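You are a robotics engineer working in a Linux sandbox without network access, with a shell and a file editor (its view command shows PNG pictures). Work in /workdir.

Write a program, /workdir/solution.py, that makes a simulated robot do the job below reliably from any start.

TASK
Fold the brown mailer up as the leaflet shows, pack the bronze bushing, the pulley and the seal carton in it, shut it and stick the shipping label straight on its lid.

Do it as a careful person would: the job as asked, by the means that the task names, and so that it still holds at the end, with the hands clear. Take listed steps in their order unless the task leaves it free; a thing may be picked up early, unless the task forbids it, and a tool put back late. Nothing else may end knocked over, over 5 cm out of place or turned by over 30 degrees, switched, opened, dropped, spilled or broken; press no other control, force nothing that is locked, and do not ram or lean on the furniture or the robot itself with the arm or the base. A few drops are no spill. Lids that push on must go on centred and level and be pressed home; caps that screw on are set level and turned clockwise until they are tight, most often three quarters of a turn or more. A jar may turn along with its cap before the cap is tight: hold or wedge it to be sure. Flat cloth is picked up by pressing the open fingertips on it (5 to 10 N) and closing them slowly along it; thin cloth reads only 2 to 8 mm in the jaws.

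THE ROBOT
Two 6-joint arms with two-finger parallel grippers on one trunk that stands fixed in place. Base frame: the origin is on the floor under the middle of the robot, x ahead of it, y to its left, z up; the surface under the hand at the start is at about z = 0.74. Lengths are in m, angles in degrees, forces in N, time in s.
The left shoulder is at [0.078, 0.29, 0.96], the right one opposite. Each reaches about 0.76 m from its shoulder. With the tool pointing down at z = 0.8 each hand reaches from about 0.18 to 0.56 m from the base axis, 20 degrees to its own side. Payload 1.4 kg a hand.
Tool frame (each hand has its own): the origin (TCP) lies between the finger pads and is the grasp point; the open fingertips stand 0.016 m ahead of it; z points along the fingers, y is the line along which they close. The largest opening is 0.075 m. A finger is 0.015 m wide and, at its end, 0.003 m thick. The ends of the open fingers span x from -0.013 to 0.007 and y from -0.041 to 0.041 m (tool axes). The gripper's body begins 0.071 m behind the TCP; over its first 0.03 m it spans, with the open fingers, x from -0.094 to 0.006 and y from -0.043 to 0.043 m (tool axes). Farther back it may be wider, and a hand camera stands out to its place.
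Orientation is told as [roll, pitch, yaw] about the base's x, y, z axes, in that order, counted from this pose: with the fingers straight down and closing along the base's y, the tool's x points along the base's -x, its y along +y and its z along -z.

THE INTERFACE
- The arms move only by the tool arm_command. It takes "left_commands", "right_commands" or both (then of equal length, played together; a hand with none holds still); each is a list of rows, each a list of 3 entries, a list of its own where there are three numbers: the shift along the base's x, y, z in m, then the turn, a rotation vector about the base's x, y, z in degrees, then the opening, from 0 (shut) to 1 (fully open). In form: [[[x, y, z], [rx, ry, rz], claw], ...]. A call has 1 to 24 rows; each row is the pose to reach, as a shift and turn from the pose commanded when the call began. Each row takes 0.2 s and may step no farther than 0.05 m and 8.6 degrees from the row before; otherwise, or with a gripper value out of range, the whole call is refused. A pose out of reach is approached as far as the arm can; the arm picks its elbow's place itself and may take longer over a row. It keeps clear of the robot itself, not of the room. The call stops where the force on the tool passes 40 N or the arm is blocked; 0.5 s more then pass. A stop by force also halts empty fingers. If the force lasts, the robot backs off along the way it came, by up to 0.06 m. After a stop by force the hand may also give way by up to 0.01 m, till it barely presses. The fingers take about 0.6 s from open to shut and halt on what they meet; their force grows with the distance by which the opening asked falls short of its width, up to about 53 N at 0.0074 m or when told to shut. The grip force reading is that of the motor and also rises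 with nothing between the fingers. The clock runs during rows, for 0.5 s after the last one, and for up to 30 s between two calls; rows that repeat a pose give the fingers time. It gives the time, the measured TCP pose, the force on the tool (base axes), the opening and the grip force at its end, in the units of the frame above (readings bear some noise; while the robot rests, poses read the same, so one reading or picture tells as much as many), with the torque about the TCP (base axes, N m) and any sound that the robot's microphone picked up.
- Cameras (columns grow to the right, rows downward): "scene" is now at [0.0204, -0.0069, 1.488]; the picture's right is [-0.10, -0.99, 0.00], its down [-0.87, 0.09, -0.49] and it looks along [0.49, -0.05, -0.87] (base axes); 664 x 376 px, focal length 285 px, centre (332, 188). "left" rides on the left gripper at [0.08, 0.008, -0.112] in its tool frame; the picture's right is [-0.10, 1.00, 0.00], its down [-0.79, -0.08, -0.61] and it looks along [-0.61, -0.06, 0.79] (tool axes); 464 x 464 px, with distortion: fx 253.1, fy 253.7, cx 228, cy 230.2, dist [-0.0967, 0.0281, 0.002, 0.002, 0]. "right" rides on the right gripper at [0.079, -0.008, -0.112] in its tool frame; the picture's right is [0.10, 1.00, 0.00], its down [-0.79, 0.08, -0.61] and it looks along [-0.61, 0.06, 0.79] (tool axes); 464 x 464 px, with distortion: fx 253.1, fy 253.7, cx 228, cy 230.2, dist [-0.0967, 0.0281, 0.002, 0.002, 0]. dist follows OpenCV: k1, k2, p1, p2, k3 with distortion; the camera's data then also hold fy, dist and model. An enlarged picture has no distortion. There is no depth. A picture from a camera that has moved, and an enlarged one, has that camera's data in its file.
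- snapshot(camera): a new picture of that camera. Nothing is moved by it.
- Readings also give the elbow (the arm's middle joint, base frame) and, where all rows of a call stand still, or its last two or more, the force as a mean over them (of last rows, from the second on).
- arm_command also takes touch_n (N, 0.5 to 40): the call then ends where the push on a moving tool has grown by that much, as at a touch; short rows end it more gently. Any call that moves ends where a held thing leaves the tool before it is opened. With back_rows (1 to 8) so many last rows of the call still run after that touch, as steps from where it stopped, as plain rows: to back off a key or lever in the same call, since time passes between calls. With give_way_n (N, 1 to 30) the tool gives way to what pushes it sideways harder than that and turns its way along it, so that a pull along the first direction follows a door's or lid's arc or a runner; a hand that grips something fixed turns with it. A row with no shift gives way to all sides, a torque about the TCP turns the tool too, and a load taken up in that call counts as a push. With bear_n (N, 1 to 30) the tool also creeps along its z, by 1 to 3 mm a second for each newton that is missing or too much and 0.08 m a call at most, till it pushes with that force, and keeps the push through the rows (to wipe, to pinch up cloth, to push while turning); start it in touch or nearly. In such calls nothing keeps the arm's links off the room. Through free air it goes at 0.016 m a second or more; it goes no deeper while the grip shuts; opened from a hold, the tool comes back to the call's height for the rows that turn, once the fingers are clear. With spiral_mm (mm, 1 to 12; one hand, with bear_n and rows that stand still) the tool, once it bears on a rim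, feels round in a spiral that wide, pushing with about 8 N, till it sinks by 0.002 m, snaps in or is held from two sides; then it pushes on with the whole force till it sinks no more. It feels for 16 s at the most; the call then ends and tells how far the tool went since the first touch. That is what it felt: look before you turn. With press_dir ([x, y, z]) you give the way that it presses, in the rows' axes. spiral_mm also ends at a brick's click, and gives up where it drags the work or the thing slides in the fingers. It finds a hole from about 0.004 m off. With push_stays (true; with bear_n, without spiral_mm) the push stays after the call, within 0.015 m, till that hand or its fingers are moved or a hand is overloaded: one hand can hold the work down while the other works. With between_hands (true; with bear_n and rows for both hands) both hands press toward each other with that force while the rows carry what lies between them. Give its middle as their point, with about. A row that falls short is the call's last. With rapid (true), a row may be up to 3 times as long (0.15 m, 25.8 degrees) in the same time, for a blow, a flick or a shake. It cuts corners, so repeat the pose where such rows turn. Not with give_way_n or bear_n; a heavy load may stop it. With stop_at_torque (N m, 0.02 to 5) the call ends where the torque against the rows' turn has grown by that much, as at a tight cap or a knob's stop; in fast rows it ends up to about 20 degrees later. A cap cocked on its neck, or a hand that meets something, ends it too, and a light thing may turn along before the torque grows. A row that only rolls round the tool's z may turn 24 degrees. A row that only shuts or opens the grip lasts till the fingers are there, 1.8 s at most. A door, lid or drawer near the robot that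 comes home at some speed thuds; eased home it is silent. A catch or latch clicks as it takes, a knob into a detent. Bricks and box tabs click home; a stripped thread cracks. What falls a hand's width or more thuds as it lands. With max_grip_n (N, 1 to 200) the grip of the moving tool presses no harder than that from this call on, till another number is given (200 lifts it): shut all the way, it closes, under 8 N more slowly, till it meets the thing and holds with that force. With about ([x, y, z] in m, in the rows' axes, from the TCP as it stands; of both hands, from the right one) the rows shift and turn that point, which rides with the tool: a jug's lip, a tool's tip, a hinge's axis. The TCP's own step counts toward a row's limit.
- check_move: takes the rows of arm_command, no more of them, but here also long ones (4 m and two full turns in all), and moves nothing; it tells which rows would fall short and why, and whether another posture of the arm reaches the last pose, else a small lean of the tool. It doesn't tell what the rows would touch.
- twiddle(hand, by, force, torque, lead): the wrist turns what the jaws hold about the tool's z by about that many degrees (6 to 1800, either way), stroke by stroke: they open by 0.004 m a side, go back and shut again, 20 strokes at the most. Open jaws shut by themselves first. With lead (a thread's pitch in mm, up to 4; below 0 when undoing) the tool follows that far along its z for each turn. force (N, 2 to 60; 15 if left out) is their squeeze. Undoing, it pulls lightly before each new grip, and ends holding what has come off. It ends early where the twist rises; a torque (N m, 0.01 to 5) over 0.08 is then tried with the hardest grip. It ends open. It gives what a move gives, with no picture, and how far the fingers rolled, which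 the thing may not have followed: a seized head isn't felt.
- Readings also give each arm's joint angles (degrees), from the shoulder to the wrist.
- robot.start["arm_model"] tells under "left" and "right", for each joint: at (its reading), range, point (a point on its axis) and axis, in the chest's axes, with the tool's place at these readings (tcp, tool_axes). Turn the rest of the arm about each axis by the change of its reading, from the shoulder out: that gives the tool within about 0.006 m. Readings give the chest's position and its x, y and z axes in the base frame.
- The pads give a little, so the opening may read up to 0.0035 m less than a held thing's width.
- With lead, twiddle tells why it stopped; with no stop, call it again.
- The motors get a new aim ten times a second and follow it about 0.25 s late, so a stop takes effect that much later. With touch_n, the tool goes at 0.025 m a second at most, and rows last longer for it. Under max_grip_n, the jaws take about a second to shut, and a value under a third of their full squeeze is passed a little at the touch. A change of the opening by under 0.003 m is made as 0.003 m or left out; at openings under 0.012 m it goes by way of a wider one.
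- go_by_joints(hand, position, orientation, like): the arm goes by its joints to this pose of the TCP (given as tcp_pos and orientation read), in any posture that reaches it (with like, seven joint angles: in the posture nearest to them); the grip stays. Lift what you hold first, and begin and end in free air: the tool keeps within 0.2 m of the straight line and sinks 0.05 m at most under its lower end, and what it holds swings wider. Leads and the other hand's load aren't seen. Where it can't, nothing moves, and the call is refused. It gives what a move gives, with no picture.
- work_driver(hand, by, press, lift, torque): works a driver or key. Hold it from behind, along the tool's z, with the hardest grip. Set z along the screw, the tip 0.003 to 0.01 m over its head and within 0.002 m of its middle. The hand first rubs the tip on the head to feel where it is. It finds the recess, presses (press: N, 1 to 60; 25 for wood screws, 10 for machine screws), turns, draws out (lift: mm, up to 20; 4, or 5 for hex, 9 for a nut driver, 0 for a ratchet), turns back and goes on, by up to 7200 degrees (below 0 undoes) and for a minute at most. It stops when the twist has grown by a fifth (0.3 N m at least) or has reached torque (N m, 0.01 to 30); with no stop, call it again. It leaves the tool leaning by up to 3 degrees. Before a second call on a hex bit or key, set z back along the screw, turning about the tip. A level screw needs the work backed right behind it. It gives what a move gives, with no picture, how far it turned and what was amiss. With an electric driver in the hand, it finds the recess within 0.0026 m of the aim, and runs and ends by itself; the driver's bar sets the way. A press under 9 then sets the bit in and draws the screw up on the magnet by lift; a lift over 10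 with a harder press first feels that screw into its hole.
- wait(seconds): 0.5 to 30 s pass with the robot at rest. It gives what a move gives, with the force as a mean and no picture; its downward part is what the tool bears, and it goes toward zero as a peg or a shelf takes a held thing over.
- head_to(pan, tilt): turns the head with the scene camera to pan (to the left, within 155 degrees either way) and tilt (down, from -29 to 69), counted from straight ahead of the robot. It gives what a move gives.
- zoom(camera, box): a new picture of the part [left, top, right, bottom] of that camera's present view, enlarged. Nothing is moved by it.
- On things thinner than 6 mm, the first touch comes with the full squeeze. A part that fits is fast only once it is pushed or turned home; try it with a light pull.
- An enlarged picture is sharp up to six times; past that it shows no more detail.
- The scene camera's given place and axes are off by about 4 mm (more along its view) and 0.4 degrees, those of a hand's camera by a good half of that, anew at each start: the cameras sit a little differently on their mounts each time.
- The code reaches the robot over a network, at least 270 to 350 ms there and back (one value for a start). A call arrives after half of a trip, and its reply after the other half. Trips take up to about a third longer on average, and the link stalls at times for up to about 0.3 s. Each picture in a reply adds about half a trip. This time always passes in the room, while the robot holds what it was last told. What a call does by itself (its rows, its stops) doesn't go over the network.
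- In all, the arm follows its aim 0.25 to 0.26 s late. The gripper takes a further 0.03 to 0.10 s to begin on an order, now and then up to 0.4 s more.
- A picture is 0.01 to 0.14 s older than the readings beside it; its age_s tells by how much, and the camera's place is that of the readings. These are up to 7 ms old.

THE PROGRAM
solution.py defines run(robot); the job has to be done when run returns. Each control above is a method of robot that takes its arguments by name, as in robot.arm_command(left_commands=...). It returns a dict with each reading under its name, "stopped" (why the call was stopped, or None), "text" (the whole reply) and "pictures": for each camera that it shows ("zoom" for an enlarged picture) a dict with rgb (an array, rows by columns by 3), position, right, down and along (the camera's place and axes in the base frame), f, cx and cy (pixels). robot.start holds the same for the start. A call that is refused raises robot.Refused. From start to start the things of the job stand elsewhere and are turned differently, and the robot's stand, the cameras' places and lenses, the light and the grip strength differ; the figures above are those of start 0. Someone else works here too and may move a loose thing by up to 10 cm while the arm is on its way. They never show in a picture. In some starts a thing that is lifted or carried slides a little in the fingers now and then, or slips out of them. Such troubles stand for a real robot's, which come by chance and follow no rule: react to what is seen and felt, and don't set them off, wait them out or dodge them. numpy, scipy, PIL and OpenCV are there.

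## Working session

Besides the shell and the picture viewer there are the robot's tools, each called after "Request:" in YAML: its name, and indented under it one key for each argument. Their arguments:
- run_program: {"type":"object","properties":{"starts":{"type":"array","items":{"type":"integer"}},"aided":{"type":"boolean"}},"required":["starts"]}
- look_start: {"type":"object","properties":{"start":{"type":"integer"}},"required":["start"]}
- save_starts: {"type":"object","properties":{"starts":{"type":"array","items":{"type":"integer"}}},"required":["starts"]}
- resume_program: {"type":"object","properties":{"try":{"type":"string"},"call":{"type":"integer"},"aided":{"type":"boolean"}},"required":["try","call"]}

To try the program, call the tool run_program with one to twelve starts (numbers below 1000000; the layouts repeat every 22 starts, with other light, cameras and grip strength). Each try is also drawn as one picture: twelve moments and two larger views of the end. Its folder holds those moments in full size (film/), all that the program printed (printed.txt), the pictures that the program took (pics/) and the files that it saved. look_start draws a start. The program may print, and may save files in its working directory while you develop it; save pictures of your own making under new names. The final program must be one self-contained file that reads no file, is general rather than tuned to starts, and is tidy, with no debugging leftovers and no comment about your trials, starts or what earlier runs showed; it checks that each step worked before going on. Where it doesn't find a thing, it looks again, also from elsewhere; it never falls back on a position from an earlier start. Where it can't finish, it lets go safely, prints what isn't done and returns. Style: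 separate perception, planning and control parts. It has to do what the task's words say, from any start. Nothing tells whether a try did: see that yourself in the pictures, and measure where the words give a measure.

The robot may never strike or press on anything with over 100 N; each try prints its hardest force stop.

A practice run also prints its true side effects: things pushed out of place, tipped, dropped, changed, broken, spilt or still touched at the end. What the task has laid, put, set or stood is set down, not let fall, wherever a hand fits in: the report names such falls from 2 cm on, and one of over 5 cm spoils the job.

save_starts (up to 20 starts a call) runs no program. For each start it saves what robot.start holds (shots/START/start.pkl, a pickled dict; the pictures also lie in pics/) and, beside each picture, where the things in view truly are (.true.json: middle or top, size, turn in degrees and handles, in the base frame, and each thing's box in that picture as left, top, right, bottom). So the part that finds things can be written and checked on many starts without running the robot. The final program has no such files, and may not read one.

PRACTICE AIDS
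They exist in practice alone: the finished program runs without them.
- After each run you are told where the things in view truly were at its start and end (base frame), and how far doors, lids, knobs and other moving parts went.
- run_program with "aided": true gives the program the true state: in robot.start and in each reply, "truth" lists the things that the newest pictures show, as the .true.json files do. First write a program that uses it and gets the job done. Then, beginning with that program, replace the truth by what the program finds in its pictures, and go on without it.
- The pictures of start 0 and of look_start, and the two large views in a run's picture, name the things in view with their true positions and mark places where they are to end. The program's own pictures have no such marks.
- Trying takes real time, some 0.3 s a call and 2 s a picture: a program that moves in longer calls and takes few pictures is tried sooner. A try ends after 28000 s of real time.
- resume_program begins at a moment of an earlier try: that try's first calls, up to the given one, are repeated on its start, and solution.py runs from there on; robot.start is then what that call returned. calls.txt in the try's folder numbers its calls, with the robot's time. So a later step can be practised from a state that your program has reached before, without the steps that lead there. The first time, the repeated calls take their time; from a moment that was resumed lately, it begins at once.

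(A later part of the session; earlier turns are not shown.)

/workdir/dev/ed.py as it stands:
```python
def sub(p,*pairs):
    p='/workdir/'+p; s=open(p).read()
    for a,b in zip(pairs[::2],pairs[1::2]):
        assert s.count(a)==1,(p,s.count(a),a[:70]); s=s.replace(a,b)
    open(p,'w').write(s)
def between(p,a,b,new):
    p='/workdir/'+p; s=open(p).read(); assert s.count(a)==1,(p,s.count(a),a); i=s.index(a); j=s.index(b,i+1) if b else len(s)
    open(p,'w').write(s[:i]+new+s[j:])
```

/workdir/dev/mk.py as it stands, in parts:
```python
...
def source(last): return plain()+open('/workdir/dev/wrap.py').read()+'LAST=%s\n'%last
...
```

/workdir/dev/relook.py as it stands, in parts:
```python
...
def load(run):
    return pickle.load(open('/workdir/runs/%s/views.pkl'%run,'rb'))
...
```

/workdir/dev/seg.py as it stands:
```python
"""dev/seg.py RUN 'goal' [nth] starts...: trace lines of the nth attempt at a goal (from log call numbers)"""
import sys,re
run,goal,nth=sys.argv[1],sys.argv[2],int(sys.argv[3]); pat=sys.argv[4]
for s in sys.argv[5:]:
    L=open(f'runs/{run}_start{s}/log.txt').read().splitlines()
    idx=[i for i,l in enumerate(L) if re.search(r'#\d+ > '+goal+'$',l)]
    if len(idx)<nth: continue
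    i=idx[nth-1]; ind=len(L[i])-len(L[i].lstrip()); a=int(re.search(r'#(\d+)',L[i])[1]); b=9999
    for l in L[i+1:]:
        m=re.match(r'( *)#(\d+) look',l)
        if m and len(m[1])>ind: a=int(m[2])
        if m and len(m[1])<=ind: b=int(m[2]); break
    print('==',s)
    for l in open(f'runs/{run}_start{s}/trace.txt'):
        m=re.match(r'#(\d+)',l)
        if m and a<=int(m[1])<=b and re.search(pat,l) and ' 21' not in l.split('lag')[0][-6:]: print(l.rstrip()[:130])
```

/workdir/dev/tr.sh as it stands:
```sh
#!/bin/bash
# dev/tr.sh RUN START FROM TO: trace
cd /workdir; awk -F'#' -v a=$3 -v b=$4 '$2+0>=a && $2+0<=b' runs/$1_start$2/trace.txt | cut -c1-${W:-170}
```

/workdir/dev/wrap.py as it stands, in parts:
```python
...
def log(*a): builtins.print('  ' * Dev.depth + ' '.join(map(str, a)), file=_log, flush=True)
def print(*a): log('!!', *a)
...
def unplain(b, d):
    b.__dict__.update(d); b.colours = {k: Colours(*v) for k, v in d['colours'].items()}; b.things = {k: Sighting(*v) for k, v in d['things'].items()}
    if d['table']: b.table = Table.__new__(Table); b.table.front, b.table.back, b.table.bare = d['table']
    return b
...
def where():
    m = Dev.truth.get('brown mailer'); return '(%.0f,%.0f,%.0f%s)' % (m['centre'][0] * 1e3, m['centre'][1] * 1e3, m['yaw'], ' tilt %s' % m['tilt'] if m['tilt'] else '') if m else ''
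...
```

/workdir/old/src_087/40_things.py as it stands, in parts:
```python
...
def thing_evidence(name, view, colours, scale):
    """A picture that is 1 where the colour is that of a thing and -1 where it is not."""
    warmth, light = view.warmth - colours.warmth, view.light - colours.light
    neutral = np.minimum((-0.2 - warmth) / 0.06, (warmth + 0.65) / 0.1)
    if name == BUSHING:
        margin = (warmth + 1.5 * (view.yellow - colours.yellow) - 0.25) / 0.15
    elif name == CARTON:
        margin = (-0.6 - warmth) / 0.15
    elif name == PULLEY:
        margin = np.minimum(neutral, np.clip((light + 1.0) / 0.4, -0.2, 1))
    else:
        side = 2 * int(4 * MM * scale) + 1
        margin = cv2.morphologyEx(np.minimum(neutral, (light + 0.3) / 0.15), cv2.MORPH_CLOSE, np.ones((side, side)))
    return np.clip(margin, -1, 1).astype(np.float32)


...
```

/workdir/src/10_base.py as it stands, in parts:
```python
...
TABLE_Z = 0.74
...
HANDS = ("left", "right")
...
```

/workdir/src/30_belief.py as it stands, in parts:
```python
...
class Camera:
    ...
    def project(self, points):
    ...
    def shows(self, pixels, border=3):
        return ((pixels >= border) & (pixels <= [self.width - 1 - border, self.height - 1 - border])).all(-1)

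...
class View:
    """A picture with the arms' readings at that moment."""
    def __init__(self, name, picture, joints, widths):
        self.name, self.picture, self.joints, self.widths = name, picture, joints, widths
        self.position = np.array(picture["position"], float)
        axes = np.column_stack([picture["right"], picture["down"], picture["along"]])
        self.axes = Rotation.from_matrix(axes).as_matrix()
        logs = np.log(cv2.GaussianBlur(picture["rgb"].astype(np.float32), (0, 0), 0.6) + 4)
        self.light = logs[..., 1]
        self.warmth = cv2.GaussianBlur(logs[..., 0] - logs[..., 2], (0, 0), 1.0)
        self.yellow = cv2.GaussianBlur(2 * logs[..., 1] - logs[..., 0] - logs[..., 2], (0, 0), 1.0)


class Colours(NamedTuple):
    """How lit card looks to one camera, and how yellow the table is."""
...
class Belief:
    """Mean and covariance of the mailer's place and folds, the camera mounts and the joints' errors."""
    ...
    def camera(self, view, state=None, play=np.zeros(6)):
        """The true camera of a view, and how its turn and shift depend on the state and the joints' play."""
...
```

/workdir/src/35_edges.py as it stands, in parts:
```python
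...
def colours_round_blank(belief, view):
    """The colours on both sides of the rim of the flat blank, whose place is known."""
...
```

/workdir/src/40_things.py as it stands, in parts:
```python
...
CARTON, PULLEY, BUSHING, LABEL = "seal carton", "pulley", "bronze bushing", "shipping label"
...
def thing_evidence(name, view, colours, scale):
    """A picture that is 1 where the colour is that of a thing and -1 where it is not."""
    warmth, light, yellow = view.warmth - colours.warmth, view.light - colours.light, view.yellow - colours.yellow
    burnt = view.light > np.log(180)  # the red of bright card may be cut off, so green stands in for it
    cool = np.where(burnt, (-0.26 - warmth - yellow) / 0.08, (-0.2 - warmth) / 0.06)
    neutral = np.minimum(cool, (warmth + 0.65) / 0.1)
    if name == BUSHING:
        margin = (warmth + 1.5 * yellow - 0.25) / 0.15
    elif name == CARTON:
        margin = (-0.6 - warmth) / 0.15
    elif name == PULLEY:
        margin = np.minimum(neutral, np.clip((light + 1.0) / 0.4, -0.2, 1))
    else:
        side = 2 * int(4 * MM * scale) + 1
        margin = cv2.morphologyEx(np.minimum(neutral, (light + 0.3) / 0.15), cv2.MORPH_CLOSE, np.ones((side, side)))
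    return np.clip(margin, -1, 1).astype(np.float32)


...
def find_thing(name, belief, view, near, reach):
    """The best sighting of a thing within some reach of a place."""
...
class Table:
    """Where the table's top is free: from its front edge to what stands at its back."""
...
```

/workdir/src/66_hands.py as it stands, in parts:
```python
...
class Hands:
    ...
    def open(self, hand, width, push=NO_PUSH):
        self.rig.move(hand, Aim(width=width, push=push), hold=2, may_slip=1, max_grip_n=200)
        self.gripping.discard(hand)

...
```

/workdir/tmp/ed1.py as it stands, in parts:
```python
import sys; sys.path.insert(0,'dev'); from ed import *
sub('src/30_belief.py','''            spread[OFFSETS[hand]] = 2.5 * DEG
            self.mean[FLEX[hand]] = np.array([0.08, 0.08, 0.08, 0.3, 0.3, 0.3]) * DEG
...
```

```bash
cd /workdir && python3 - <<'E'
import sys; sys.path.insert(0,'dev')
from ed import *
sub('src/30_belief.py','''        logs = np.log(cv2.GaussianBlur(picture["rgb"].astype(np.float32), (0, 0), 0.6) + 4)
''','''        logs = np.log(cv2.GaussianBlur(picture["rgb"].astype(np.float32), (0, 0), 0.6) + 4)
        burnt = np.clip((logs[..., 0] - np.log(240)) / 0.05, 0, 1)  # red that is cut off is made up from green and blue
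        logs[..., 0] += burnt * np.maximum(1.6 * logs[..., 1] - 0.6 * logs[..., 2] - logs[..., 0], 0)
''')
E
cat > tmp/pre35.py <<'E'
V=pickle.load(open('/workdir/runs/114_start35/views.pkl','rb'))
def gv(d):
    n,p,j,w=d['view']; return View(n,dict(p,rgb=cv2.imdecode(p['rgb'],1)),j,w)
b0=unplain(Belief(),pickle.loads(V[2]['prior'])); old=b0.colours['scene']; C35=colours_round_blank(b0,gv(V[1])); b0.colours['scene']=C35
T=Table(b0,gv(V[0])); builtins.print(np.round(old,2).tolist(),np.round(C35,2).tolist(),T.front,T.back)
def PRE(b): b.colours['scene']=C35
E
python3 dev/looks.py 114_start35 "$(cat tmp/pre35.py)"
```

```text
[5.510000228881836, 0.3400000035762787, 0.25, 0.029999999329447746] [5.510000228881836, 0.4699999988079071, 0.11999999731779099, 0.029999999329447746] 0.31000000000000016 0.7550000000000006
114_start35 p68 {'tf': -6, 'rbe': -38}
114_start35 p108 {'rfe': -5}
12 looks, bad 2 sum 49 time 4.1
```

```bash
cd /workdir && python3 - <<'E'
import sys; sys.path.insert(0,'dev')
from ed import *
sub('src/40_things.py','''    burnt = view.light > np.log(180)  # the red of bright card may be cut off, so green stands in for it
    cool = np.where(burnt, (-0.26 - warmth - yellow) / 0.08, (-0.2 - warmth) / 0.06)
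    neutral = np.minimum(cool, (warmth + 0.65) / 0.1)
''','''    neutral = np.minimum((-0.2 - warmth) / 0.06, (warmth + 0.65) / 0.1)
''')
E
cat > dev/sights.py <<'E'
"python3 dev/sights.py GLOB : re-evaluates saved sightings with the present evidence (colours recomputed)"
import sys; sys.path.insert(0,'/workdir/dev'); import mk,os,re,glob; os.chdir('/workdir/tmp'); exec(mk.source(0))
def getview(d):
    n,p,j,w=d['view']; return View(n,dict(p,rgb=cv2.imdecode(p['rgb'],1)),j,w), unplain(Belief(),pickle.loads(d['prior']))
res={}
for run in sorted(glob.glob('/workdir/runs/'+sys.argv[1])):
    V=pickle.load(open(run+'/views.pkl','rb')); C={}
    for k in range(1,14):
        n=V[k]['view'][0]
        if n in C and len(C[n])>=3 or n=='scene' and k>1: continue
        C.setdefault(n,[]).append(colours_round_blank(getview(V[k+1])[1],getview(V[k])[0]) if n=='scene' else None)
    for h in HANDS:
        cs=[]
        for k in range(2,16):
            if V[k]['view'][0]==h:
                b=getview(V[k+1])[1]; b.colours[h]=C['scene'][0]
                try: cs.append(colours_round_blank(b,getview(V[k])[0]))
                except Exception: pass
        C[h]=[Colours(*np.nanmedian(cs,0))]
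    for l in open(run+'/log.txt'):
        m=re.search(r'(spot|hand) (.+?) p(\d+) (.*) true \((-?\d+),(-?\d+),(-?\d+),(-?\d+)\)',l)
        if not m: continue
        kind,name,k=m[1],m[2],int(m[3]); t=np.array([int(m[i]) for i in (5,6,7)])*1e-3
        view,b=getview(V[k]); near=np.r_[t[:2],t[2] if name==LABEL else TABLE_Z]; b.colours={n:c[0] for n,c in C.items()}
        if t[2]<.7 or not b.camera(view)[0].shows(b.camera(view)[0].project(near[None]),20).all(): continue
        s=find_thing(name,b,view,near,.04)
        res.setdefault((kind,name),[]).append((run.split('/')[-1],k,s.quality,np.linalg.norm(s.place-near)*1e3))
for key,r in res.items():
    a=np.array([x[2:] for x in r]); builtins.print(key,len(r),'median',np.round(np.median(a,0),2).tolist(),'worst',[(x[0][4:],x[1],round(x[2],2),round(x[3])) for x in sorted(r,key=lambda x:x[2])[:3]])
E
python3 dev/sights.py '11?_start35' 2>&1 | tail; python3 dev/sights.py '114_start*[0-46-9]' 2>&1 | tail
```

```text
('spot', 'shipping label') 2 median [1.0, 1.85] worst [('start35', 15, 1.0, 2), ('start35', 16, 1.0, 1)]
('spot', 'seal carton') 4 median [0.82, 1.58] worst [('start35', 17, 0.81, 1), ('start35', 18, 0.82, 4), ('start35', 47, 0.82, 2)]
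('spot', 'pulley') 7 median [0.95, 1.12] worst [('start35', 43, 0.73, 4), ('start35', 41, 0.95, 1), ('start35', 29, 0.95, 1)]
('spot', 'bronze bushing') 2 median [0.94, 0.71] worst [('start35', 21, 0.94, 1), ('start35', 23, 0.95, 1)]
('hand', 'bronze bushing') 1 median [0.92, 2.12] worst [('start35', 24, 0.92, 2)]
('hand', 'pulley') 1 median [0.93, 2.06] worst [('start35', 42, 0.93, 2)]
('hand', 'seal carton') 1 median [0.86, 2.65] worst [('start35', 46, 0.86, 3)]
('spot', 'shipping label') 23 median [0.99, 2.25] worst [('start31', 15, 0.99, 2), ('start36', 15, 0.99, 2), ('start36', 137, 0.99, 2)]
('spot', 'seal carton') 50 median [0.85, 1.51] worst [('start102', 137, 0.7, 7), ('start102', 113, 0.75, 5), ('start4', 119, 0.79, 5)]
('spot', 'pulley') 48 median [0.94, 1.9] worst [('start102', 115, 0.93, 1), ('start111', 38, 0.93, 3), ('start102', 25, 0.93, 1)]
('spot', 'bronze bushing') 55 median [0.93, 1.5] worst [('start102', 139, 0.75, 1), ('start102', 135, 0.75, 1), ('start32', 131, 0.76, 1)]
('hand', 'bronze bushing') 22 median [0.77, 2.73] worst [('start4', 24, 0.57, 4), ('start111', 24, 0.58, 4), ('start21', 28, 0.64, 7)]
('hand', 'pulley') 17 median [0.93, 2.24] worst [('start21', 32, 0.61, 3), ('start32', 28, 0.78, 0), ('start101', 28, 0.82, 1)]
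('hand', 'seal carton') 17 median [0.88, 3.14] worst [('start36', 118, 0.84, 4), ('start101', 32, 0.85, 4), ('start31', 28, 0.85, 3)]
('hand', 'shipping label') 6 median [0.99, 2.25] worst [('start22', 132, 0.97, 4), ('start32', 139, 0.99, 3), ('start102', 143, 0.99, 2)]
```

```bash
cd /workdir && for s in 106 111 102 36 32; do echo "=== $s"; grep -B3 "not square\|slipped\|left the tool" runs/114_start$s/log.txt | grep -v "^--\|glance\|look" | cut -c1-140 | head -14; done
```

```text
=== 106
  carry lean 0 cost 0.0
  carry take lean 0 put tilt 0 z [0.0, 0.0, -1.0] x [-1.0, -0.1, 0.0]
  #54 hand bronze bushing p24 (426,411,-40) q0.70 true (427,408,749,124) tilt 0
!! Trouble with setting the bronze bushing aside: the bronze bushing is not square in the grip
=== 111
  carry lean 0 cost 0.0
  carry take lean 0 put tilt 0 z [0.0, 0.0, -1.0] x [0.9, -0.4, 0.0]
  #72 hand pulley p28 (411,336,-67) q0.93 true (413,338,748,26) tilt 0
  #84 EXTRA {'stopped': 'stopped in row 4 (left hand): the held thing left the tool; the commanded pose is now the measured one'}
!! Trouble with setting the pulley aside: stopped in row 4 (left hand): the held thing left the tool; the commanded pose is now the measured
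  carry lean 0 cost 0.0
  carry take lean 0 put tilt 0 z [0.0, 0.0, -1.0] x [0.9, -0.4, 0.0]
  #97 hand pulley p31 (441,397,-86) q0.94 true (443,395,748,38) tilt 0
!! Trouble with setting the pulley aside: the pulley is not square in the grip
  carry lean 0 cost 0.0
  carry take lean 0 put tilt 0 z [0.0, 0.0, -1.0] x [0.9, -0.4, 0.0]
  #117 hand pulley p34 (382,404,-68) q0.93 true (385,403,748,38) tilt 0
  #128 EXTRA {'stopped': 'stopped in row 5 (left hand): the held thing left the tool; the commanded pose is now the measured one'}
!! Trouble with setting the pulley aside: stopped in row 5 (left hand): the held thing left the tool; the commanded pose is now the measured
=== 102
  pinch left [-30. 214.] z [0.0, 0.0, -1.0] tilt 52 cost 1.9
  #159 EXTRA {'stopped': 'stopped in row 2 (left hand): the held thing left the tool; the commanded pose is now the measured one'}
  pinch left [-40. -52.] z [0.17, 0.0, -0.98] tilt 52 cost 2.5
  #188 EXTRA {'stopped': 'stopped in row 2 (left hand): the held thing left the tool; the commanded pose is now the measured one'}
  #497 EXTRA {'stopped': 'stopped in row 4 (right hand): the held thing left the tool; the commanded pose is now the measured one'}
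  carry lean 0 cost 0.8
  carry take lean 0 put tilt 6 z [0.08, 0.08, -0.99] x [-1.0, 0.0, -0.1]
  #769 hand bronze bushing p121 (464,534,76) q0.83 true (464,532,749,130) tilt 0
!! Trouble with packing the bronze bushing: the bronze bushing is not square in the grip
  carry lean 0 cost 0.8
  carry take lean 0 put tilt 6 z [0.08, 0.08, -0.99] x [-1.0, 0.0, -0.1]
  #787 hand bronze bushing p124 (464,533,35) q0.84 true (464,532,749,132) tilt 0
!! Trouble with packing the bronze bushing: the bronze bushing is not square in the grip
  carry lean 0 cost 0.8
=== 36
  carry lean 12 cost 4.6
  carry take lean 12 put tilt 15 z [0.04, 0.45, -0.89] x [-0.0, -0.9, -0.5]
  #719 hand seal carton p115 (531,399,1) q0.86 true (532,397,748,0) tilt 0
!! Trouble with packing the seal carton: the seal carton is not square in the grip
=== 32
  #470 > the right inner wall
    pinch right [163. -28.] z [0.0, 0.34, -0.94] tilt 36 cost 6.6
    #478 EXTRA {'stopped': 'stopped in row 2 (right hand): the held thing left the tool; the commanded pose is now the measured one'}
  carry lean 0 cost 0.6
  carry take lean 0 put tilt 6 z [0.08, 0.08, -0.99] x [-1.0, -0.0, -0.1]
  #794 hand bronze bushing p126 (465,486,34) q0.72 true (465,484,749,74) tilt 0
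  #803 EXTRA {'stopped': 'stopped in row 4 (left hand): the held thing left the tool; the commanded pose is now the measured one'}
!! Trouble with packing the bronze bushing: stopped in row 4 (left hand): the held thing left the tool; the commanded pose is now the measur
```

```bash
cd /workdir && t(){ echo "-- $1"; dev/tr.sh 114 $1 $2 $3 | cut -c1-70; }; t 106 53 62; t 111 71 84; t 111 96 106; t 102 768 778; t 102 786 795; t 36 718 727; t 32 793 803; grep -n "pad\|Finger\|finger" src/20_arm.py | head -20
```

```text
-- 106
#53 l [-388 57 82] lag[-2 -0 0] F[1 -0 1] w75  
#55 l [-390 51 28] lag[-2 5 1] F[0 -0 1] w75  
#56 l [-393 53 11] lag[-0 3 3] F[-1 -0 1] w75  
#57 l [-393 54 11] lag[-0 2 3] F[0 -0 1] w75  
#58 l [-393 55 10] lag[-0 1 4] F[-1 -2 1] w75  
#59 l [-392 54 -0] lag[-0 2 -1] F[1 -0 6] w75  
#60 l [-393 54 -0] lag[-0 2 1] F[1 1 0] w75  
#61 l [-393 60 4] lag[-0 -3 -2] F[1 -1 0] w75  
#62 l [-393 59 4] lag[-0 -2 -2] F[1 -1 -0] w27  
-- 111
#71 l [260 -68 81] lag[-1 -2 1] F[0 0 2] w75  
#73 l [258 -69 28] lag[1 0 1] F[0 -0 1] w75  
#74 l [254 -70 14] lag[4 1 0] F[-0 -1 1] w75  
#75 l [259 -66 14] lag[-1 -2 0] F[1 0 1] w75  
#76 l [259 -67 13] lag[-1 -1 1] F[-1 -1 0] w75  
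#77 l [259 -68 13] lag[-1 -1 1] F[2 -0 2] w75  
#78 l [259 -67 1] lag[-1 -1 -2] F[0 1 6] w75  
#79 l [259 -68 3] lag[-1 -1 -0] F[0 -0 0] w75  
#80 l [258 -69 3] lag[-1 -0 -1] F[2 1 0] w75  
#81 l [258 -70 4] lag[-1 1 -1] F[0 -1 0] w44  
#82 l [258 -70 4] lag[-1 1 -1] F[0 0 -0] w43  
#83 l [262 -65 34] lag[-4 -3 3] F[0 -1 -2] w43  
#84 l [339 -178 40] lag[0 0 0] F[-0 -0 0] w0  
-- 111
#96 l [282 -129 82] lag[2 -1 -0] F[-0 -1 1] w75  
#98 l [283 -128 28] lag[1 -2 1] F[0 0 0] w75  
#99 l [282 -132 19] lag[2 2 -5] F[-1 0 7] w75  
#100 l [283 -131 18] lag[1 1 -4] F[-2 -0 5] w75  
#101 l [282 -132 17] lag[1 2 -18] F[-3 1 17] w75  
#102 l [282 -132 20] lag[1 2 -2] F[-2 -2 -1] w75  
#103 l [283 -132 20] lag[2 3 -4] F[-3 -3 0] w75  
#104 l [285 -129 19] lag[0 0 -3] F[-0 -3 -0] w0  
#105 l [285 -129 19] lag[-0 0 -3] F[-1 -1 0] w15  
#106 l [284 -129 93] lag[1 1 1] F[-1 -1 -2] w15  
-- 102
#768 l [-495 73 79] lag[1 0 3] F[2 -3 1] w75  
#770 l [-495 71 26] lag[-1 3 3] F[-0 0 1] w75  
#771 l [-498 74 12] lag[1 1 2] F[0 -0 2] w75  
#772 l [-497 73 3] lag[1 1 -4] F[2 -0 8] w75  
#773 l [-498 71 4] lag[1 3 1] F[-0 2 -1] w75  
#774 l [-497 74 5] lag[1 2 -0] F[2 -4 1] w75  
#775 l [-499 76 8] lag[2 0 -3] F[1 -2 1] w27  
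#776 l [-499 76 8] lag[2 0 -3] F[-0 -0 1] w42  
#777 l [-498 76 81] lag[-1 1 1] F[-1 0 -1] w42  
#778 l [-470 -130 219] lag[0 -0 1] F[-1 4 0] w0  
-- 102
#786 l [-495 73 78] lag[1 0 5] F[2 -4 2] w75  
#788 l [-495 70 26] lag[-1 3 3] F[0 -0 2] w75  
#789 l [-496 73 12] lag[-0 0 2] F[-0 -0 2] w75  
#790 l [-495 72 2] lag[-1 2 -3] F[0 -0 7] w75  
#791 l [-496 72 4] lag[0 2 -1] F[-1 3 -1] w75  
#792 l [-497 75 6] lag[1 -0 -4] F[1 -4 1] w75  
#793 l [-496 74 7] lag[0 1 -4] F[2 -4 1] w27  
#794 l [-496 74 7] lag[0 0 -4] F[2 -3 1] w42  
#795 l [-497 75 82] lag[1 -1 1] F[-1 4 -1] w42  
-- 36
#718 l [-356 122 80] lag[-1 1 2] F[1 -4 -0] w75  
#720 l [-358 134 27] lag[-1 3 3] F[1 -4 1] w75  
#721 l [-359 142 16] lag[0 -1 -0] F[1 -4 0] w75  
#722 l [-358 139 2] lag[-0 2 -1] F[0 -2 7] w75  
#723 l [-357 137 3] lag[-2 4 0] F[0 -2 0] w75  
#724 l [-358 140 3] lag[-2 4 -0] F[-0 -6 1] w75  
#725 l [-358 142 3] lag[-2 2 0] F[0 -4 1] w0  
#726 l [-358 142 3] lag[-2 2 0] F[1 -6 1] w15  
#727 l [-356 129 78] lag[-2 1 -1] F[-0 0 -2] w15  
-- 32
#793 l [-453 58 79] lag[-1 3 3] F[1 -5 -0] w75  
#795 l [-454 58 26] lag[-1 4 3] F[1 -1 1] w75  
#796 l [-455 60 12] lag[-1 2 2] F[-0 -2 2] w75  
#797 l [-456 61 12] lag[0 1 2] F[1 -1 2] w75  
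#798 l [-455 61 0] lag[-1 2 -1] F[2 -1 6] w75  
#799 l [-456 60 1] lag[0 2 0] F[-0 1 1] w75  
#800 l [-455 60 1] lag[-1 4 1] F[1 -4 0] w75  
#801 l [-456 63 3] lag[1 1 -1] F[-0 -2 2] w38  
#802 l [-456 62 3] lag[0 2 -1] F[1 -4 1] w38  
#803 l [-457 63 29] lag[0 0 0] F[-0 1 -1] w0  
16:WRIST_CENTRE = np.array([-0.044, 0.0, -0.1824])  # from the fingertips, along the tool's axes
19:def fill_finger():
20:    """Balls (x, y, z, radius in mm, from the fingertip) that fill one finger."""
28:FINGER_BALLS = MM * fill_finger()
41:    """Lines inside the fingers and the hand: their starts and their ends."""
42:    finger = FINGER_RODS[:2] + [0, width / 2, 0]
43:    return np.swapaxes(np.vstack([finger, finger * [1, -1, 1], FINGER_RODS[2:]]), 0, 1)
47:    finger = FINGER_BALLS + [0, width / 2, 0, 0]
48:    return np.vstack([finger, finger * [1, -1, 1, 1], BODY_BALLS])
87:        """The fingertips' poses for many postures at once."""
94:        """Joint angles that put the fingertips' middle at one pose or at many; NaN where it is too far."""
127:        """The fingertips' shift for each joint's turn, one row a joint."""
157:        """Balls that fill the whole arm: the fingers first, then the hand and the links."""
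```

```bash
cd /workdir && grep -A12 "#719 hand" runs/114_start36/log.txt | cut -c1-140; grep "spot\|hand " runs/114_start111/log.txt | sed -n 1,30p | cut -c1-110
```

```text
  #719 hand seal carton p115 (531,399,1) q0.86 true (532,397,748,0) tilt 0
!! Trouble with packing the seal carton: the seal carton is not square in the grip
#734 look p116 3s (406,34,-88) d(2,-0,1)  
#734 > packing the seal carton
  #735 spot seal carton p117 (581,385,4) q0.81 true (582,386,748,3) tilt 0
  carry lean 12 cost 4.6
  carry take lean 12 put tilt 15 z [0.04, 0.45, -0.89] x [-0.0, -0.9, -0.5]
  #737 hand seal carton p118 (581,389,2) q0.84 true (582,386,748,3) tilt 0
  #748 glance p119 1s (406,34,-88) d(2,-0,1)  
  #757 spot seal carton p120 (409,41,-4) q0.79 true (408,41,751,-5) tilt 0
#758 look p121 3s (406,34,-88) d(2,-0,1)  
#758 > packing the pulley
  #759 spot pulley p122 (365,534,45) q0.94 true (366,533,748,-45) tilt 0
#39 spot shipping label p15 (577,-278,-112) q0.99 true (575,-277,815,-113) tilt 0
#41 spot seal carton p17 (615,275,60) q0.87 true (616,275,748,-121) tilt 0
#43 spot pulley p19 (412,338,-90) q0.94 true (413,338,748,26) tilt 0
#45 spot bronze bushing p21 (399,443,-99) q0.93 true (402,443,749,-126) tilt 0
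  #47 spot bronze bushing p23 (399,443,-81) q0.93 true (402,443,749,-126) tilt 0
  #49 hand bronze bushing p24 (399,444,21) q0.59 true (402,443,749,-126) tilt 0
  #67 spot bronze bushing p25 (368,533,29) q0.95 true (371,534,749,-106) tilt 0
  #69 spot pulley p27 (411,338,52) q0.94 true (413,338,748,26) tilt 0
  #72 hand pulley p28 (411,336,-67) q0.93 true (413,338,748,26) tilt 0
  #94 spot pulley p30 (441,396,-51) q0.94 true (443,395,748,38) tilt 0
  #97 hand pulley p31 (441,397,-86) q0.94 true (443,395,748,38) tilt 0
  #115 spot pulley p33 (384,403,-58) q0.94 true (385,403,748,38) tilt 0
  #117 hand pulley p34 (382,404,-68) q0.93 true (385,403,748,38) tilt 0
  #138 spot pulley p36 (379,403,20) q0.94 true (380,402,748,36) tilt 0
  #140 hand pulley p37 (377,403,-92) q0.93 true (380,402,748,36) tilt 0
  #158 spot pulley p38 (427,590,-72) q0.93 true (430,590,748,54) tilt 0
  #160 spot seal carton p40 (615,275,60) q0.87 true (616,275,748,-121) tilt 0
  #162 hand seal carton p41 (617,276,58) q0.89 true (616,275,748,-121) tilt 0
  #179 spot seal carton p42 (475,520,38) q0.82 true (478,520,748,-143) tilt 0
  !! Trouble with dragging the blank: the right hand cannot reach [ 0.5 -0.   0.8]
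  !! Trouble with dragging the blank: the right hand cannot reach [ 0.5 -0.   0.8]
  !! Trouble with dragging the blank: the right hand cannot reach [ 0.5 -0.   0.8]
  !! Trouble with dragging the blank: the right hand cannot reach [ 0.5 -0.   0.8]
  !! Trouble with dragging the blank: the right hand cannot reach [ 0.5 -0.   0.8]
  !! Trouble with dragging the blank: the right hand cannot reach [ 0.5 -0.   0.8]
  !! Trouble with dragging the blank: the right hand cannot reach [ 0.5 -0.   0.8]
  !! Trouble with dragging the blank: the right hand cannot reach [ 0.5 -0.   0.8]
  !! Trouble with dragging the blank: the right hand cannot reach [ 0.5 -0.   0.8]
  !! Trouble with dragging the blank: the right hand cannot reach [ 0.5 -0.   0.8]
  !! Trouble with dragging the blank: the right hand cannot reach [ 0.5 -0.   0.8]
```

```bash
cd /workdir && cat dev/dry.py; dev/tr.sh 114 21 240 246; echo; python3 dev/seg.py 114 'the front wall' 2 '^#\d+ l ' 31 101 36 22 | cut -c1-110
```

```text
"python3 dev/dry.py RUN MARK [LAST] [python] : runs the plans with an ideal robot and ideal card"
import sys,os; sys.path.insert(0,'/workdir/dev'); import mk,pickle,numpy as np
os.makedirs('/workdir/tmp/dry%d'%os.getpid(),exist_ok=True); os.chdir('/workdir/tmp/dry%d'%os.getpid())
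exec(compile(mk.source(sys.argv[3] if len(sys.argv)>3 else 8),'solution.py','exec'))
def log(*a): builtins.print('  '*Dev.depth+' '.join(map(str,a)),flush=True)
Dev.tell=float(os.environ.get('TELL',8))
class R:
    start=pickle.load(open('/workdir/shots/5/start.pkl','rb')); Refused=KeyError
job=Dev.job=Job(R()); restore_state(job,mk.blob(*sys.argv[1:3])[1]); B=job.belief
def play(s,rows,hold=0,may_slip=0,**o):
    n=max(map(len,rows.values())); gap=1; mar=99; low=9; body=9
    for k in range(n):
        for h,r in rows.items(): a=s.arms[h]; a.row=r[min(k,len(r)-1)]; a.joints=a.row.wanted; a.width=max(a.row.width,getattr(Dev,'held',{}).get(h,0)); mar=min(mar,a.chain.margin(a.joints))
        L={h:a.balls() for h,a in s.arms.items()}
        gap=min(gap,gap_between(*L.values())); low=min([low]+[(L[h][66:,2]-L[h][66:,3]).min()-TABLE_Z for h in rows]); body=min([body]+[room_to_body(s.arms[h].chain.balls(s.arms[h].row.command,s.arms[h].width)[:-12]).min() for h in rows])
    Dev.n+=1
    if gap<0.022 or mar<4 or low<0.008 or body<-0.006: log('!',[f.name for f in traceback.extract_stack()[-5:-1]],list(rows),'gap %.0f margin %.0f low %.0f body %.0f'%(gap*1e3,mar,low*1e3,body*1e3))
    return {}
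Rig.play=play; Rig.settle=Rig.turn_head=Rig.wait=Rig.resync=lambda *a,**k:None
def look(s,**k): B.trust(B.mean[:22].copy(),.01,3,2); B.seen=B.mean[:22].copy()
def glance(s): B.seen[:6]=B.mean[:6]
Eyes.look,Eyes.glance=look,glance
Eyes.find=lambda s,n:B.things[n]; Eyes.sight_from=lambda s,h,n,*a:B.things[n]
Eyes.spot=lambda s,n,near,reach=.05:Sighting(near,job.mailer.yaw,float(reach>.04))
_grip=Hands.grip
def grip(s,h,f,width=0.0,push=NO_PUSH):
    t=job.planner.target; Dev.held={h:Dev.cw-.002 if t in PARTS else .058 if width else 0}; job.rig.clicks+=1; return _grip(s,h,f,width,push)
_pc=plan_carry
def plan_carry(*a):
    c=_pc(*a); Dev.cw=c.width; return c
_open=Hands.open
def open_(s,*a): Dev.held={}; _open(s,*a)
Hands.grip,Hands.open=grip,open_
if len(sys.argv)>4: exec(sys.argv[4])
t=time.time()
for Dev.step,(name,step) in list(enumerate(job.steps()))[Dev.step:LAST+1]:
    log('#%d == %s (%.0f s)'%(Dev.n,name,time.time()-t)); step()
log('ok',Dev.n,'%.0f s'%(time.time()-t))
#242 l [-108 13 54] lag[2 0 2] F[-1 1 2] w0  
#244 l [-71 24 11] lag[3 1 1] F[-1 -0 2] w0  
#245 l [-74 18 -3] lag[0 0 0] F[-2 1 20] w0  bw=91
#246 l [-74 18 -3] lag[0 0 0] F[-1 1 21] w0  

== 31
#230 l [-104 13 57] lag[0 -1 1] F[-0 1 3] w0
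#232 l [-68 24 12] lag[0 0 -0] F[-1 -0 3] w0
#233 l [-68 23 0] lag[0 1 5] F[-1 -1 22] w0
#253 l [-103 11 55] lag[-1 -0 3] F[1 1 -3] w0 (365,69,-56 tilt 11) bw=93
== 101
#228 l [-106 10 54] lag[1 0 3] F[-0 1 2] w0  tf=25
#230 l [-69 25 12] lag[1 -0 1] F[-1 1 3] w0
#231 l [-70 22 2] lag[2 2 3] F[-1 -2 23] w0  rbe=-38
#252 l [-104 11 55] lag[-1 -1 1] F[1 0 -2] w0 (381,52,-59) bw=89
== 36
#229 l [-110 12 52] lag[2 0 1] F[-1 2 3] w0
#231 l [-69 27 13] lag[0 -2 -1] F[-0 1 3] w0
#232 l [-73 29 1] lag[4 -3 4] F[-1 0 22] w0
#254 l [-106 9 52] lag[-1 2 1] F[0 -2 -2] w0
== 22
#229 l [-109 9 50] lag[2 1 3] F[0 2 2] w0
#231 l [-69 27 11] lag[1 -1 1] F[-1 -1 3] w0
#232 l [-71 29 4] lag[2 -3 1] F[3 1 20] w0
#253 l [-108 9 50] lag[1 2 3] F[1 -0 -3] w0 (366,74,-57 tilt 19)
```

```bash
cd /workdir && dev/tr.sh 114 22 233 257 | cut -c1-120; echo; dev/tr.sh 114 31 249 257 | cut -c1-120; grep -c "tilt" runs/11[04]_start*/trace.txt | tr '\n' ' '; grep -h "tilt [1-9][0-9]\|tilt [5-9]" runs/1{09,10,14}_start*/trace.txt | cut -c1-110 | head -40
```

```text
#235 r [15 -129 57] lag[0 1 -1] F[-0 -0 0] w0  
#236 r [12 -127 21] lag[-1 1 1] F[0 0 1] w0  
#237 r [10 -125 6] lag[-1 1 1] F[1 -0 1] w0  
#238 r [8 -124 6] lag[0 -1 1] F[0 0 2] w0  
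#239 r [5 -113 4] lag[0 6 4] F[0 2 0] w0  
#240 r [8 -105 26] lag[-2 11 10] F[-1 -1 -4] w0  fw=36
#241 r [9 -98 34] lag[-3 15 10] F[0 -6 -3] w0  fw=45
#242 r [9 -70 50] lag[-5 9 5] F[2 -6 1] w0 (401,49,-59) fw=74
#243 r [9 -60 51] lag[-7 11 6] F[2 -8 1] w0  fw=84
#244 r [7 -38 47] lag[-7 9 7] F[2 -8 2] w0  fw=110
#245 r [6 -23 40] lag[-6 10 7] F[2 -7 2] w0  fw=130
#246 r [7 -17 32] lag[-5 9 10] F[2 -9 9] w0  fw=141 lfe=-12 rfe=-12
#247 r [6 -13 25] lag[-4 13 8] F[1 -12 17] w0  fw=150 lfe=-36 rfe=-36
#248 r [6 -8 17] lag[-3 14 9] F[-0 -12 20] w0  fw=161 lfe=-77 rfe=-77
#251 r [7 -85 40] lag[-1 2 5] F[-0 1 -2] w0  fw=96 lfe=-45 rfe=-45
#252 r [15 -98 101] lag[0 -0 1] F[-0 0 -2] w0  
#253 l [-108 9 50] lag[1 2 3] F[1 -0 -3] w0 (366,74,-57 tilt 19) 
#255 r [401 -399 218] lag[-1 -0 2] F[1 -0 -1] w0 (365,75,-57 tilt 18) 
#257 l [-457 113 219] lag[-2 -2 1] F[0 0 -2] w0 (383,132,-60) bw=87

#251 r [10 -83 41] lag[-1 1 3] F[1 2 -2] w0  fw=96 lfe=-45 rfe=-45
#252 r [29 -109 93] lag[1 1 -0] F[-1 2 -1] w0  
#253 l [-103 11 55] lag[-1 -0 3] F[1 1 -3] w0 (365,69,-56 tilt 11) bw=93
#255 r [379 -419 218] lag[-0 1 3] F[-3 -1 -1] w0 (363,70,-56 tilt 11) 
#257 l [-451 139 218] lag[-4 -3 2] F[0 -0 -0] w0 (366,61,-62) bw=90 l=-1
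runs/110_start15/trace.txt:4 runs/110_start21/trace.txt:0 runs/110_start22/trace.txt:1 runs/110_start24/trace.txt:1 runs/110_start29/trace.txt:4 runs/110_start31/trace.txt:7 runs/110_start32/trace.txt:11 runs/110_start35/trace.txt:0 runs/110_start36/trace.txt:3 runs/110_start39/trace.txt:2 runs/110_start4/trace.txt:0 runs/110_start42/trace.txt:5 runs/114_start101/trace.txt:0 runs/114_start102/trace.txt:4 runs/114_start106/trace.txt:0 runs/114_start111/trace.txt:0 runs/114_start21/trace.txt:5 runs/114_start22/trace.txt:3 runs/114_start24/trace.txt:3 runs/114_start31/trace.txt:22 runs/114_start32/trace.txt:6 runs/114_start35/trace.txt:2 runs/114_start36/trace.txt:2 runs/114_start4/trace.txt:5 #155 l [-74 89 46] lag[0 0 0] F[-1 -1 0] w0 (405,53,-60 tilt 5) bw=50 lW=4 l=4
#156 l [-111 124 98] lag[-4 -5 -4] F[-0 -5 1] w0 (405,54,-59 tilt 7) bw=42 rO=2
#157 r [26 -71 54] lag[-7 13 16] F[0 3 -2] w0 (389,36,-55 tilt 9) bw=30 lW=2 l=2
#158 l [-460 89 226] lag[-1 -4 -5] F[-0 3 1] w0 (380,37,-48 tilt 19) bw=21
#162 r [424 -390 204] lag[1 12 16] F[0 -0 -2] w0 (381,36,-48 tilt 22) 
#173 l [-120 148 4] lag[11 16 -1] F[-4 -7 11] w0 | r [125 -83 2] lag[-11 -1 1] F[8 1 8] w0 (397,40,-52 tilt 21
#181 l [-111 161 10] lag[2 2 1] F[1 0 2] w0 | r [191 0 10] lag[3 -0 1] F[0 -1 3] w0 (394,38,-52 tilt 7) bw=11 
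#185 l [-111 166 72] lag[1 1 1] F[-0 -0 -1] w0 | r [186 -10 72] lag[1 0 2] F[1 -0 -2] w0 (395,46,-61 tilt 7) b
#248 l [-106 8 52] lag[1 0 3] F[2 -0 -2] w0 (370,75,-60 tilt 15) 
#250 r [425 -375 217] lag[0 -0 3] F[-2 -2 -1] w0 (367,75,-60 tilt 17) 
#177 l [-35 -74 37] lag[-2 -1 1] F[2 0 21] w74 (392,49,-62 tilt 9) fw=14 lO=2 rO=2
#289 l [-106 10 52] lag[-1 1 2] F[1 1 -2] w0 (361,78,-58 tilt 16) bw=90
#291 r [412 -396 218] lag[-1 1 3] F[0 -1 -2] w0 (358,79,-59 tilt 16) lbe=-41
#237 l [-104 9 53] lag[-1 -1 2] F[1 -1 -3] w0 (365,79,-60 tilt 16) lO=-2
#239 r [435 -371 218] lag[-0 -1 2] F[-3 -2 -1] w0 (361,78,-60 tilt 16) 
#213 l [-104 7 55] lag[-1 1 0] F[2 0 -2] w0 (361,80,-56 tilt 17) 
#215 r [414 -396 218] lag[-1 0 2] F[-3 -2 -2] w0 (358,81,-56 tilt 18) 
#212 l [-106 12 51] lag[-1 -1 4] F[1 -0 -2] w0 (373,76,-58 tilt 16) bw=90
#214 r [407 -395 217] lag[1 -0 3] F[1 -0 -2] w0 (371,76,-58 tilt 16) 
#265 l [-103 5 52] lag[-2 3 3] F[1 -0 -3] w0 (358,75,-57 tilt 17) 
#267 r [417 -395 220] lag[-3 -0 -0] F[-3 -1 -1] w0 (358,76,-57 tilt 18) 
#206 l [-105 10 53] lag[-2 -0 0] F[1 1 -2] w0 (373,76,-57 tilt 20) 
#208 r [408 -398 219] lag[0 0 1] F[1 -0 -2] w0 (370,77,-57 tilt 20) 
#149 l [37 -83 -0] lag[3 0 1] F[-2 -5 26] w75 (382,71,-63 tilt 33) 
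#270 l [-112 42 50] lag[2 1 2] F[2 -1 -3] w0 (400,99,-44 tilt 9) 
#272 r [293 -500 217] lag[1 2 3] F[-0 -1 -1] w0 (396,98,-44 tilt 8) 
#767 l [6 -9 113] lag[-4 -16 -6] F[-0 -1 0] w51 (306,23,-92 tilt 31) l=-30 tf=70
#768 l [-7 -50 101] lag[8 12 7] F[1 4 -1] w64 (217,12,-107 tilt 8) 
#772 l [2 -9 104] lag[8 -0 10] F[1 4 -1] w43 (218,12,-107 tilt 8) 
#783 l [-460 -168 216] lag[-0 -1 3] F[-0 -0 -2] w0 (218,12,-108 tilt 8) 
#787 l [-382 -622 217] lag[0 -0 3] F[0 1 -2] w0 (219,12,-108 tilt 8) 
#805 l [-370 -628 219] lag[-0 -0 1] F[-2 2 -0] w0 (220,12,-109 tilt 8) 
#218 l [-101 11 58] lag[-2 -1 1] F[2 0 -2] w0 (352,74,-60 tilt 11) lO=-4
#220 r [428 -369 219] lag[-0 -0 1] F[-3 -0 -2] w0 (348,75,-60 tilt 11) 
#215 l [-106 11 52] lag[-1 -1 2] F[1 -0 -2] w0 (370,79,-57 tilt 20) 
#216 r [413 -396 219] lag[-0 1 1] F[-1 -0 -2] w0 (367,79,-57 tilt 19) 
#261 l [-109 12 45] lag[3 8 11] F[1 -0 -4] w0 (360,76,-58 tilt 11) lO=-2
#264 l [-123 -8 87] lag[5 11 11] F[2 -0 -0] w0 (315,106,-58 tilt 14) lO=-4
#265 r [447 -379 220] lag[0 -0 -0] F[-0 0 2] w0 (314,106,-58 tilt 14) 
#253 l [-108 9 50] lag[1 2 3] F[1 -0 -3] w0 (366,74,-57 tilt 19) 
```

```bash
cd /workdir && grep -n "> the front wall" runs/114_start22/log.txt; sed -n 1,60p src/20_arm.py; grep -n "def distance" -A28 src/10_base.py
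```

```text
45:#171 > the front wall
58:#227 > the front wall

# ======================================================================================
# The arms: kinematics, errors of the readings, room taken up
# ======================================================================================

FINGERTIP = np.array([0.0, 0.0, 0.016])
JAW_SPAN = 0.075
HAND_CAMERA = np.array([0.08, 0.0, -0.112])
DOWN = np.diag([-1.0, 1.0, -1.0])
SERVO_STIFFNESS = np.array([80.0, 80.0, 80.0, 10.0, 10.0, 10.0])  # N m per radian
JOINT_FRICTION = np.array([0.12, 0.15, 0.2, 0.5, 0.45, 0.55]) * DEG  # lag of a moving joint
LOAD_FRICTION = np.array([0, 0.105, 0.1, 0.5, 0.9, 0]) * DEG  # more lag for each N m that it bears
WRIST_DELAY = np.array([0, 0, 0, 0.6, 0.6, 0.6])  # rows by which a joint trails the shoulder

UPPER_ARM, FOREARM, FOREARM_BEND, WRIST_LINK = 0.264, np.hypot(0.245, 0.06), np.arctan2(0.06, 0.245), 0.074
WRIST_CENTRE = np.array([-0.044, 0.0, -0.1824])  # from the fingertips, along the tool's axes


def fill_finger():
    """Balls (x, y, z, radius in mm, from the fingertip) that fill one finger."""
    balls = []
    for depth, radius in ((1.5, 1.5), (5, 2.2), (10, 3), (17, 4), (26, 5.3), (37, 7.3), (51, 9.8), (68, 12.5)):
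        back = np.interp(depth, [0, 9, 16, 36, 54, 64, 68], [-4, -10, -19, -37, -55, -75, -95])
        balls += [(x, radius, -depth, radius) for x in np.linspace(7 - radius, back + radius, 4 if depth < 60 else 5)]
    return np.array(balls)


FINGER_BALLS = MM * fill_finger()
BODY_BALLS = MM * np.array(
    [(x, y, -94, 14) for x in range(-83, 0, 19) for y in (-33, -11, 11, 33)]
    + [(-44, 0, z, 31) for z in (-116, -141, -166, -191)]
    + [(x, 0, -136, 10) for x in (0, 20, 40, 58)]
    + [(80, 0, -134, 20)]
)


FINGER_RODS = MM * np.array([[(6, 1, 0), (6, 20, -68)], [(0, 1, 0), (-70, 20, -68)], [(0, 0, -68), (-44, 0, -190)]])


def hand_rods(width):
    """Lines inside the fingers and the hand: their starts and their ends."""
    finger = FINGER_RODS[:2] + [0, width / 2, 0]
    return np.swapaxes(np.vstack([finger, finger * [1, -1, 1], FINGER_RODS[2:]]), 0, 1)


def hand_balls(width):
    finger = FINGER_BALLS + [0, width / 2, 0, 0]
    return np.vstack([finger, finger * [1, -1, 1, 1], BODY_BALLS])


def carried(balls, tips, axes):
    """Balls of the tool's frame at one pose or at many."""
    centres = balls[:, :3] @ np.swapaxes(axes, -1, -2) + tips[..., None, :]
    return np.concatenate([centres, np.broadcast_to(balls[:, 3:], centres.shape[:-1] + (1,))], -1)


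class Chain:
    """The six joints of one arm."""

    def __init__(self, hand):
214:    def distance(self, points, names=NAMES):
215-        """How far points are from the card."""
216-        nearest = np.full(points.shape[:-1], np.inf)
217-        for name in names:
218-            rotation, shift = self.frames[name]
219-            local = (points - shift) @ rotation
220-            height = np.abs(local[..., 2] - CARD / 2) - CARD / 2
221-            near = height < np.minimum(nearest, 0.06)
222-            beside = np.maximum(-PANELS[name].depth_inside(local[near][:, :2]), 0)
223-            nearest[near] = np.minimum(nearest[near], np.hypot(beside, np.maximum(height[near], 0)))
224-        return nearest
225-
226-    def pierced(self, starts, ends, names=NAMES):
227-        """How deep straight rods go through the card."""
228-        deepest = np.zeros(starts.shape[:-1])
229-        for name in names:
230-            rotation, shift = self.frames[name]
231-            a, b = (starts - shift) @ rotation, (ends - shift) @ rotation
232-            through = (a[..., 2] - CARD / 2) * (b[..., 2] - CARD / 2) < 0
233-            a, b = a[through] - [0, 0, CARD / 2], b[through] - [0, 0, CARD / 2]
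234-            crossing = a + (b - a) * (a[:, 2:] / (a[:, 2:] - b[:, 2:]))
235-            depth = np.minimum(PANELS[name].depth_inside(crossing[:, :2]), np.minimum(np.abs(a[:, 2]), np.abs(b[:, 2])))
236-            deepest[through] = np.maximum(deepest[through], depth)
237-        return deepest
238-
239-    def first_hit(self, eye, targets, skip=None):
240-        """For rays from the eye through the targets: the nearest panel and its distance (1 = target)."""
241-        nearest, hit = np.full(len(targets), np.inf), np.full(len(targets), -1)
242-        for number, name in enumerate(NAMES):
```

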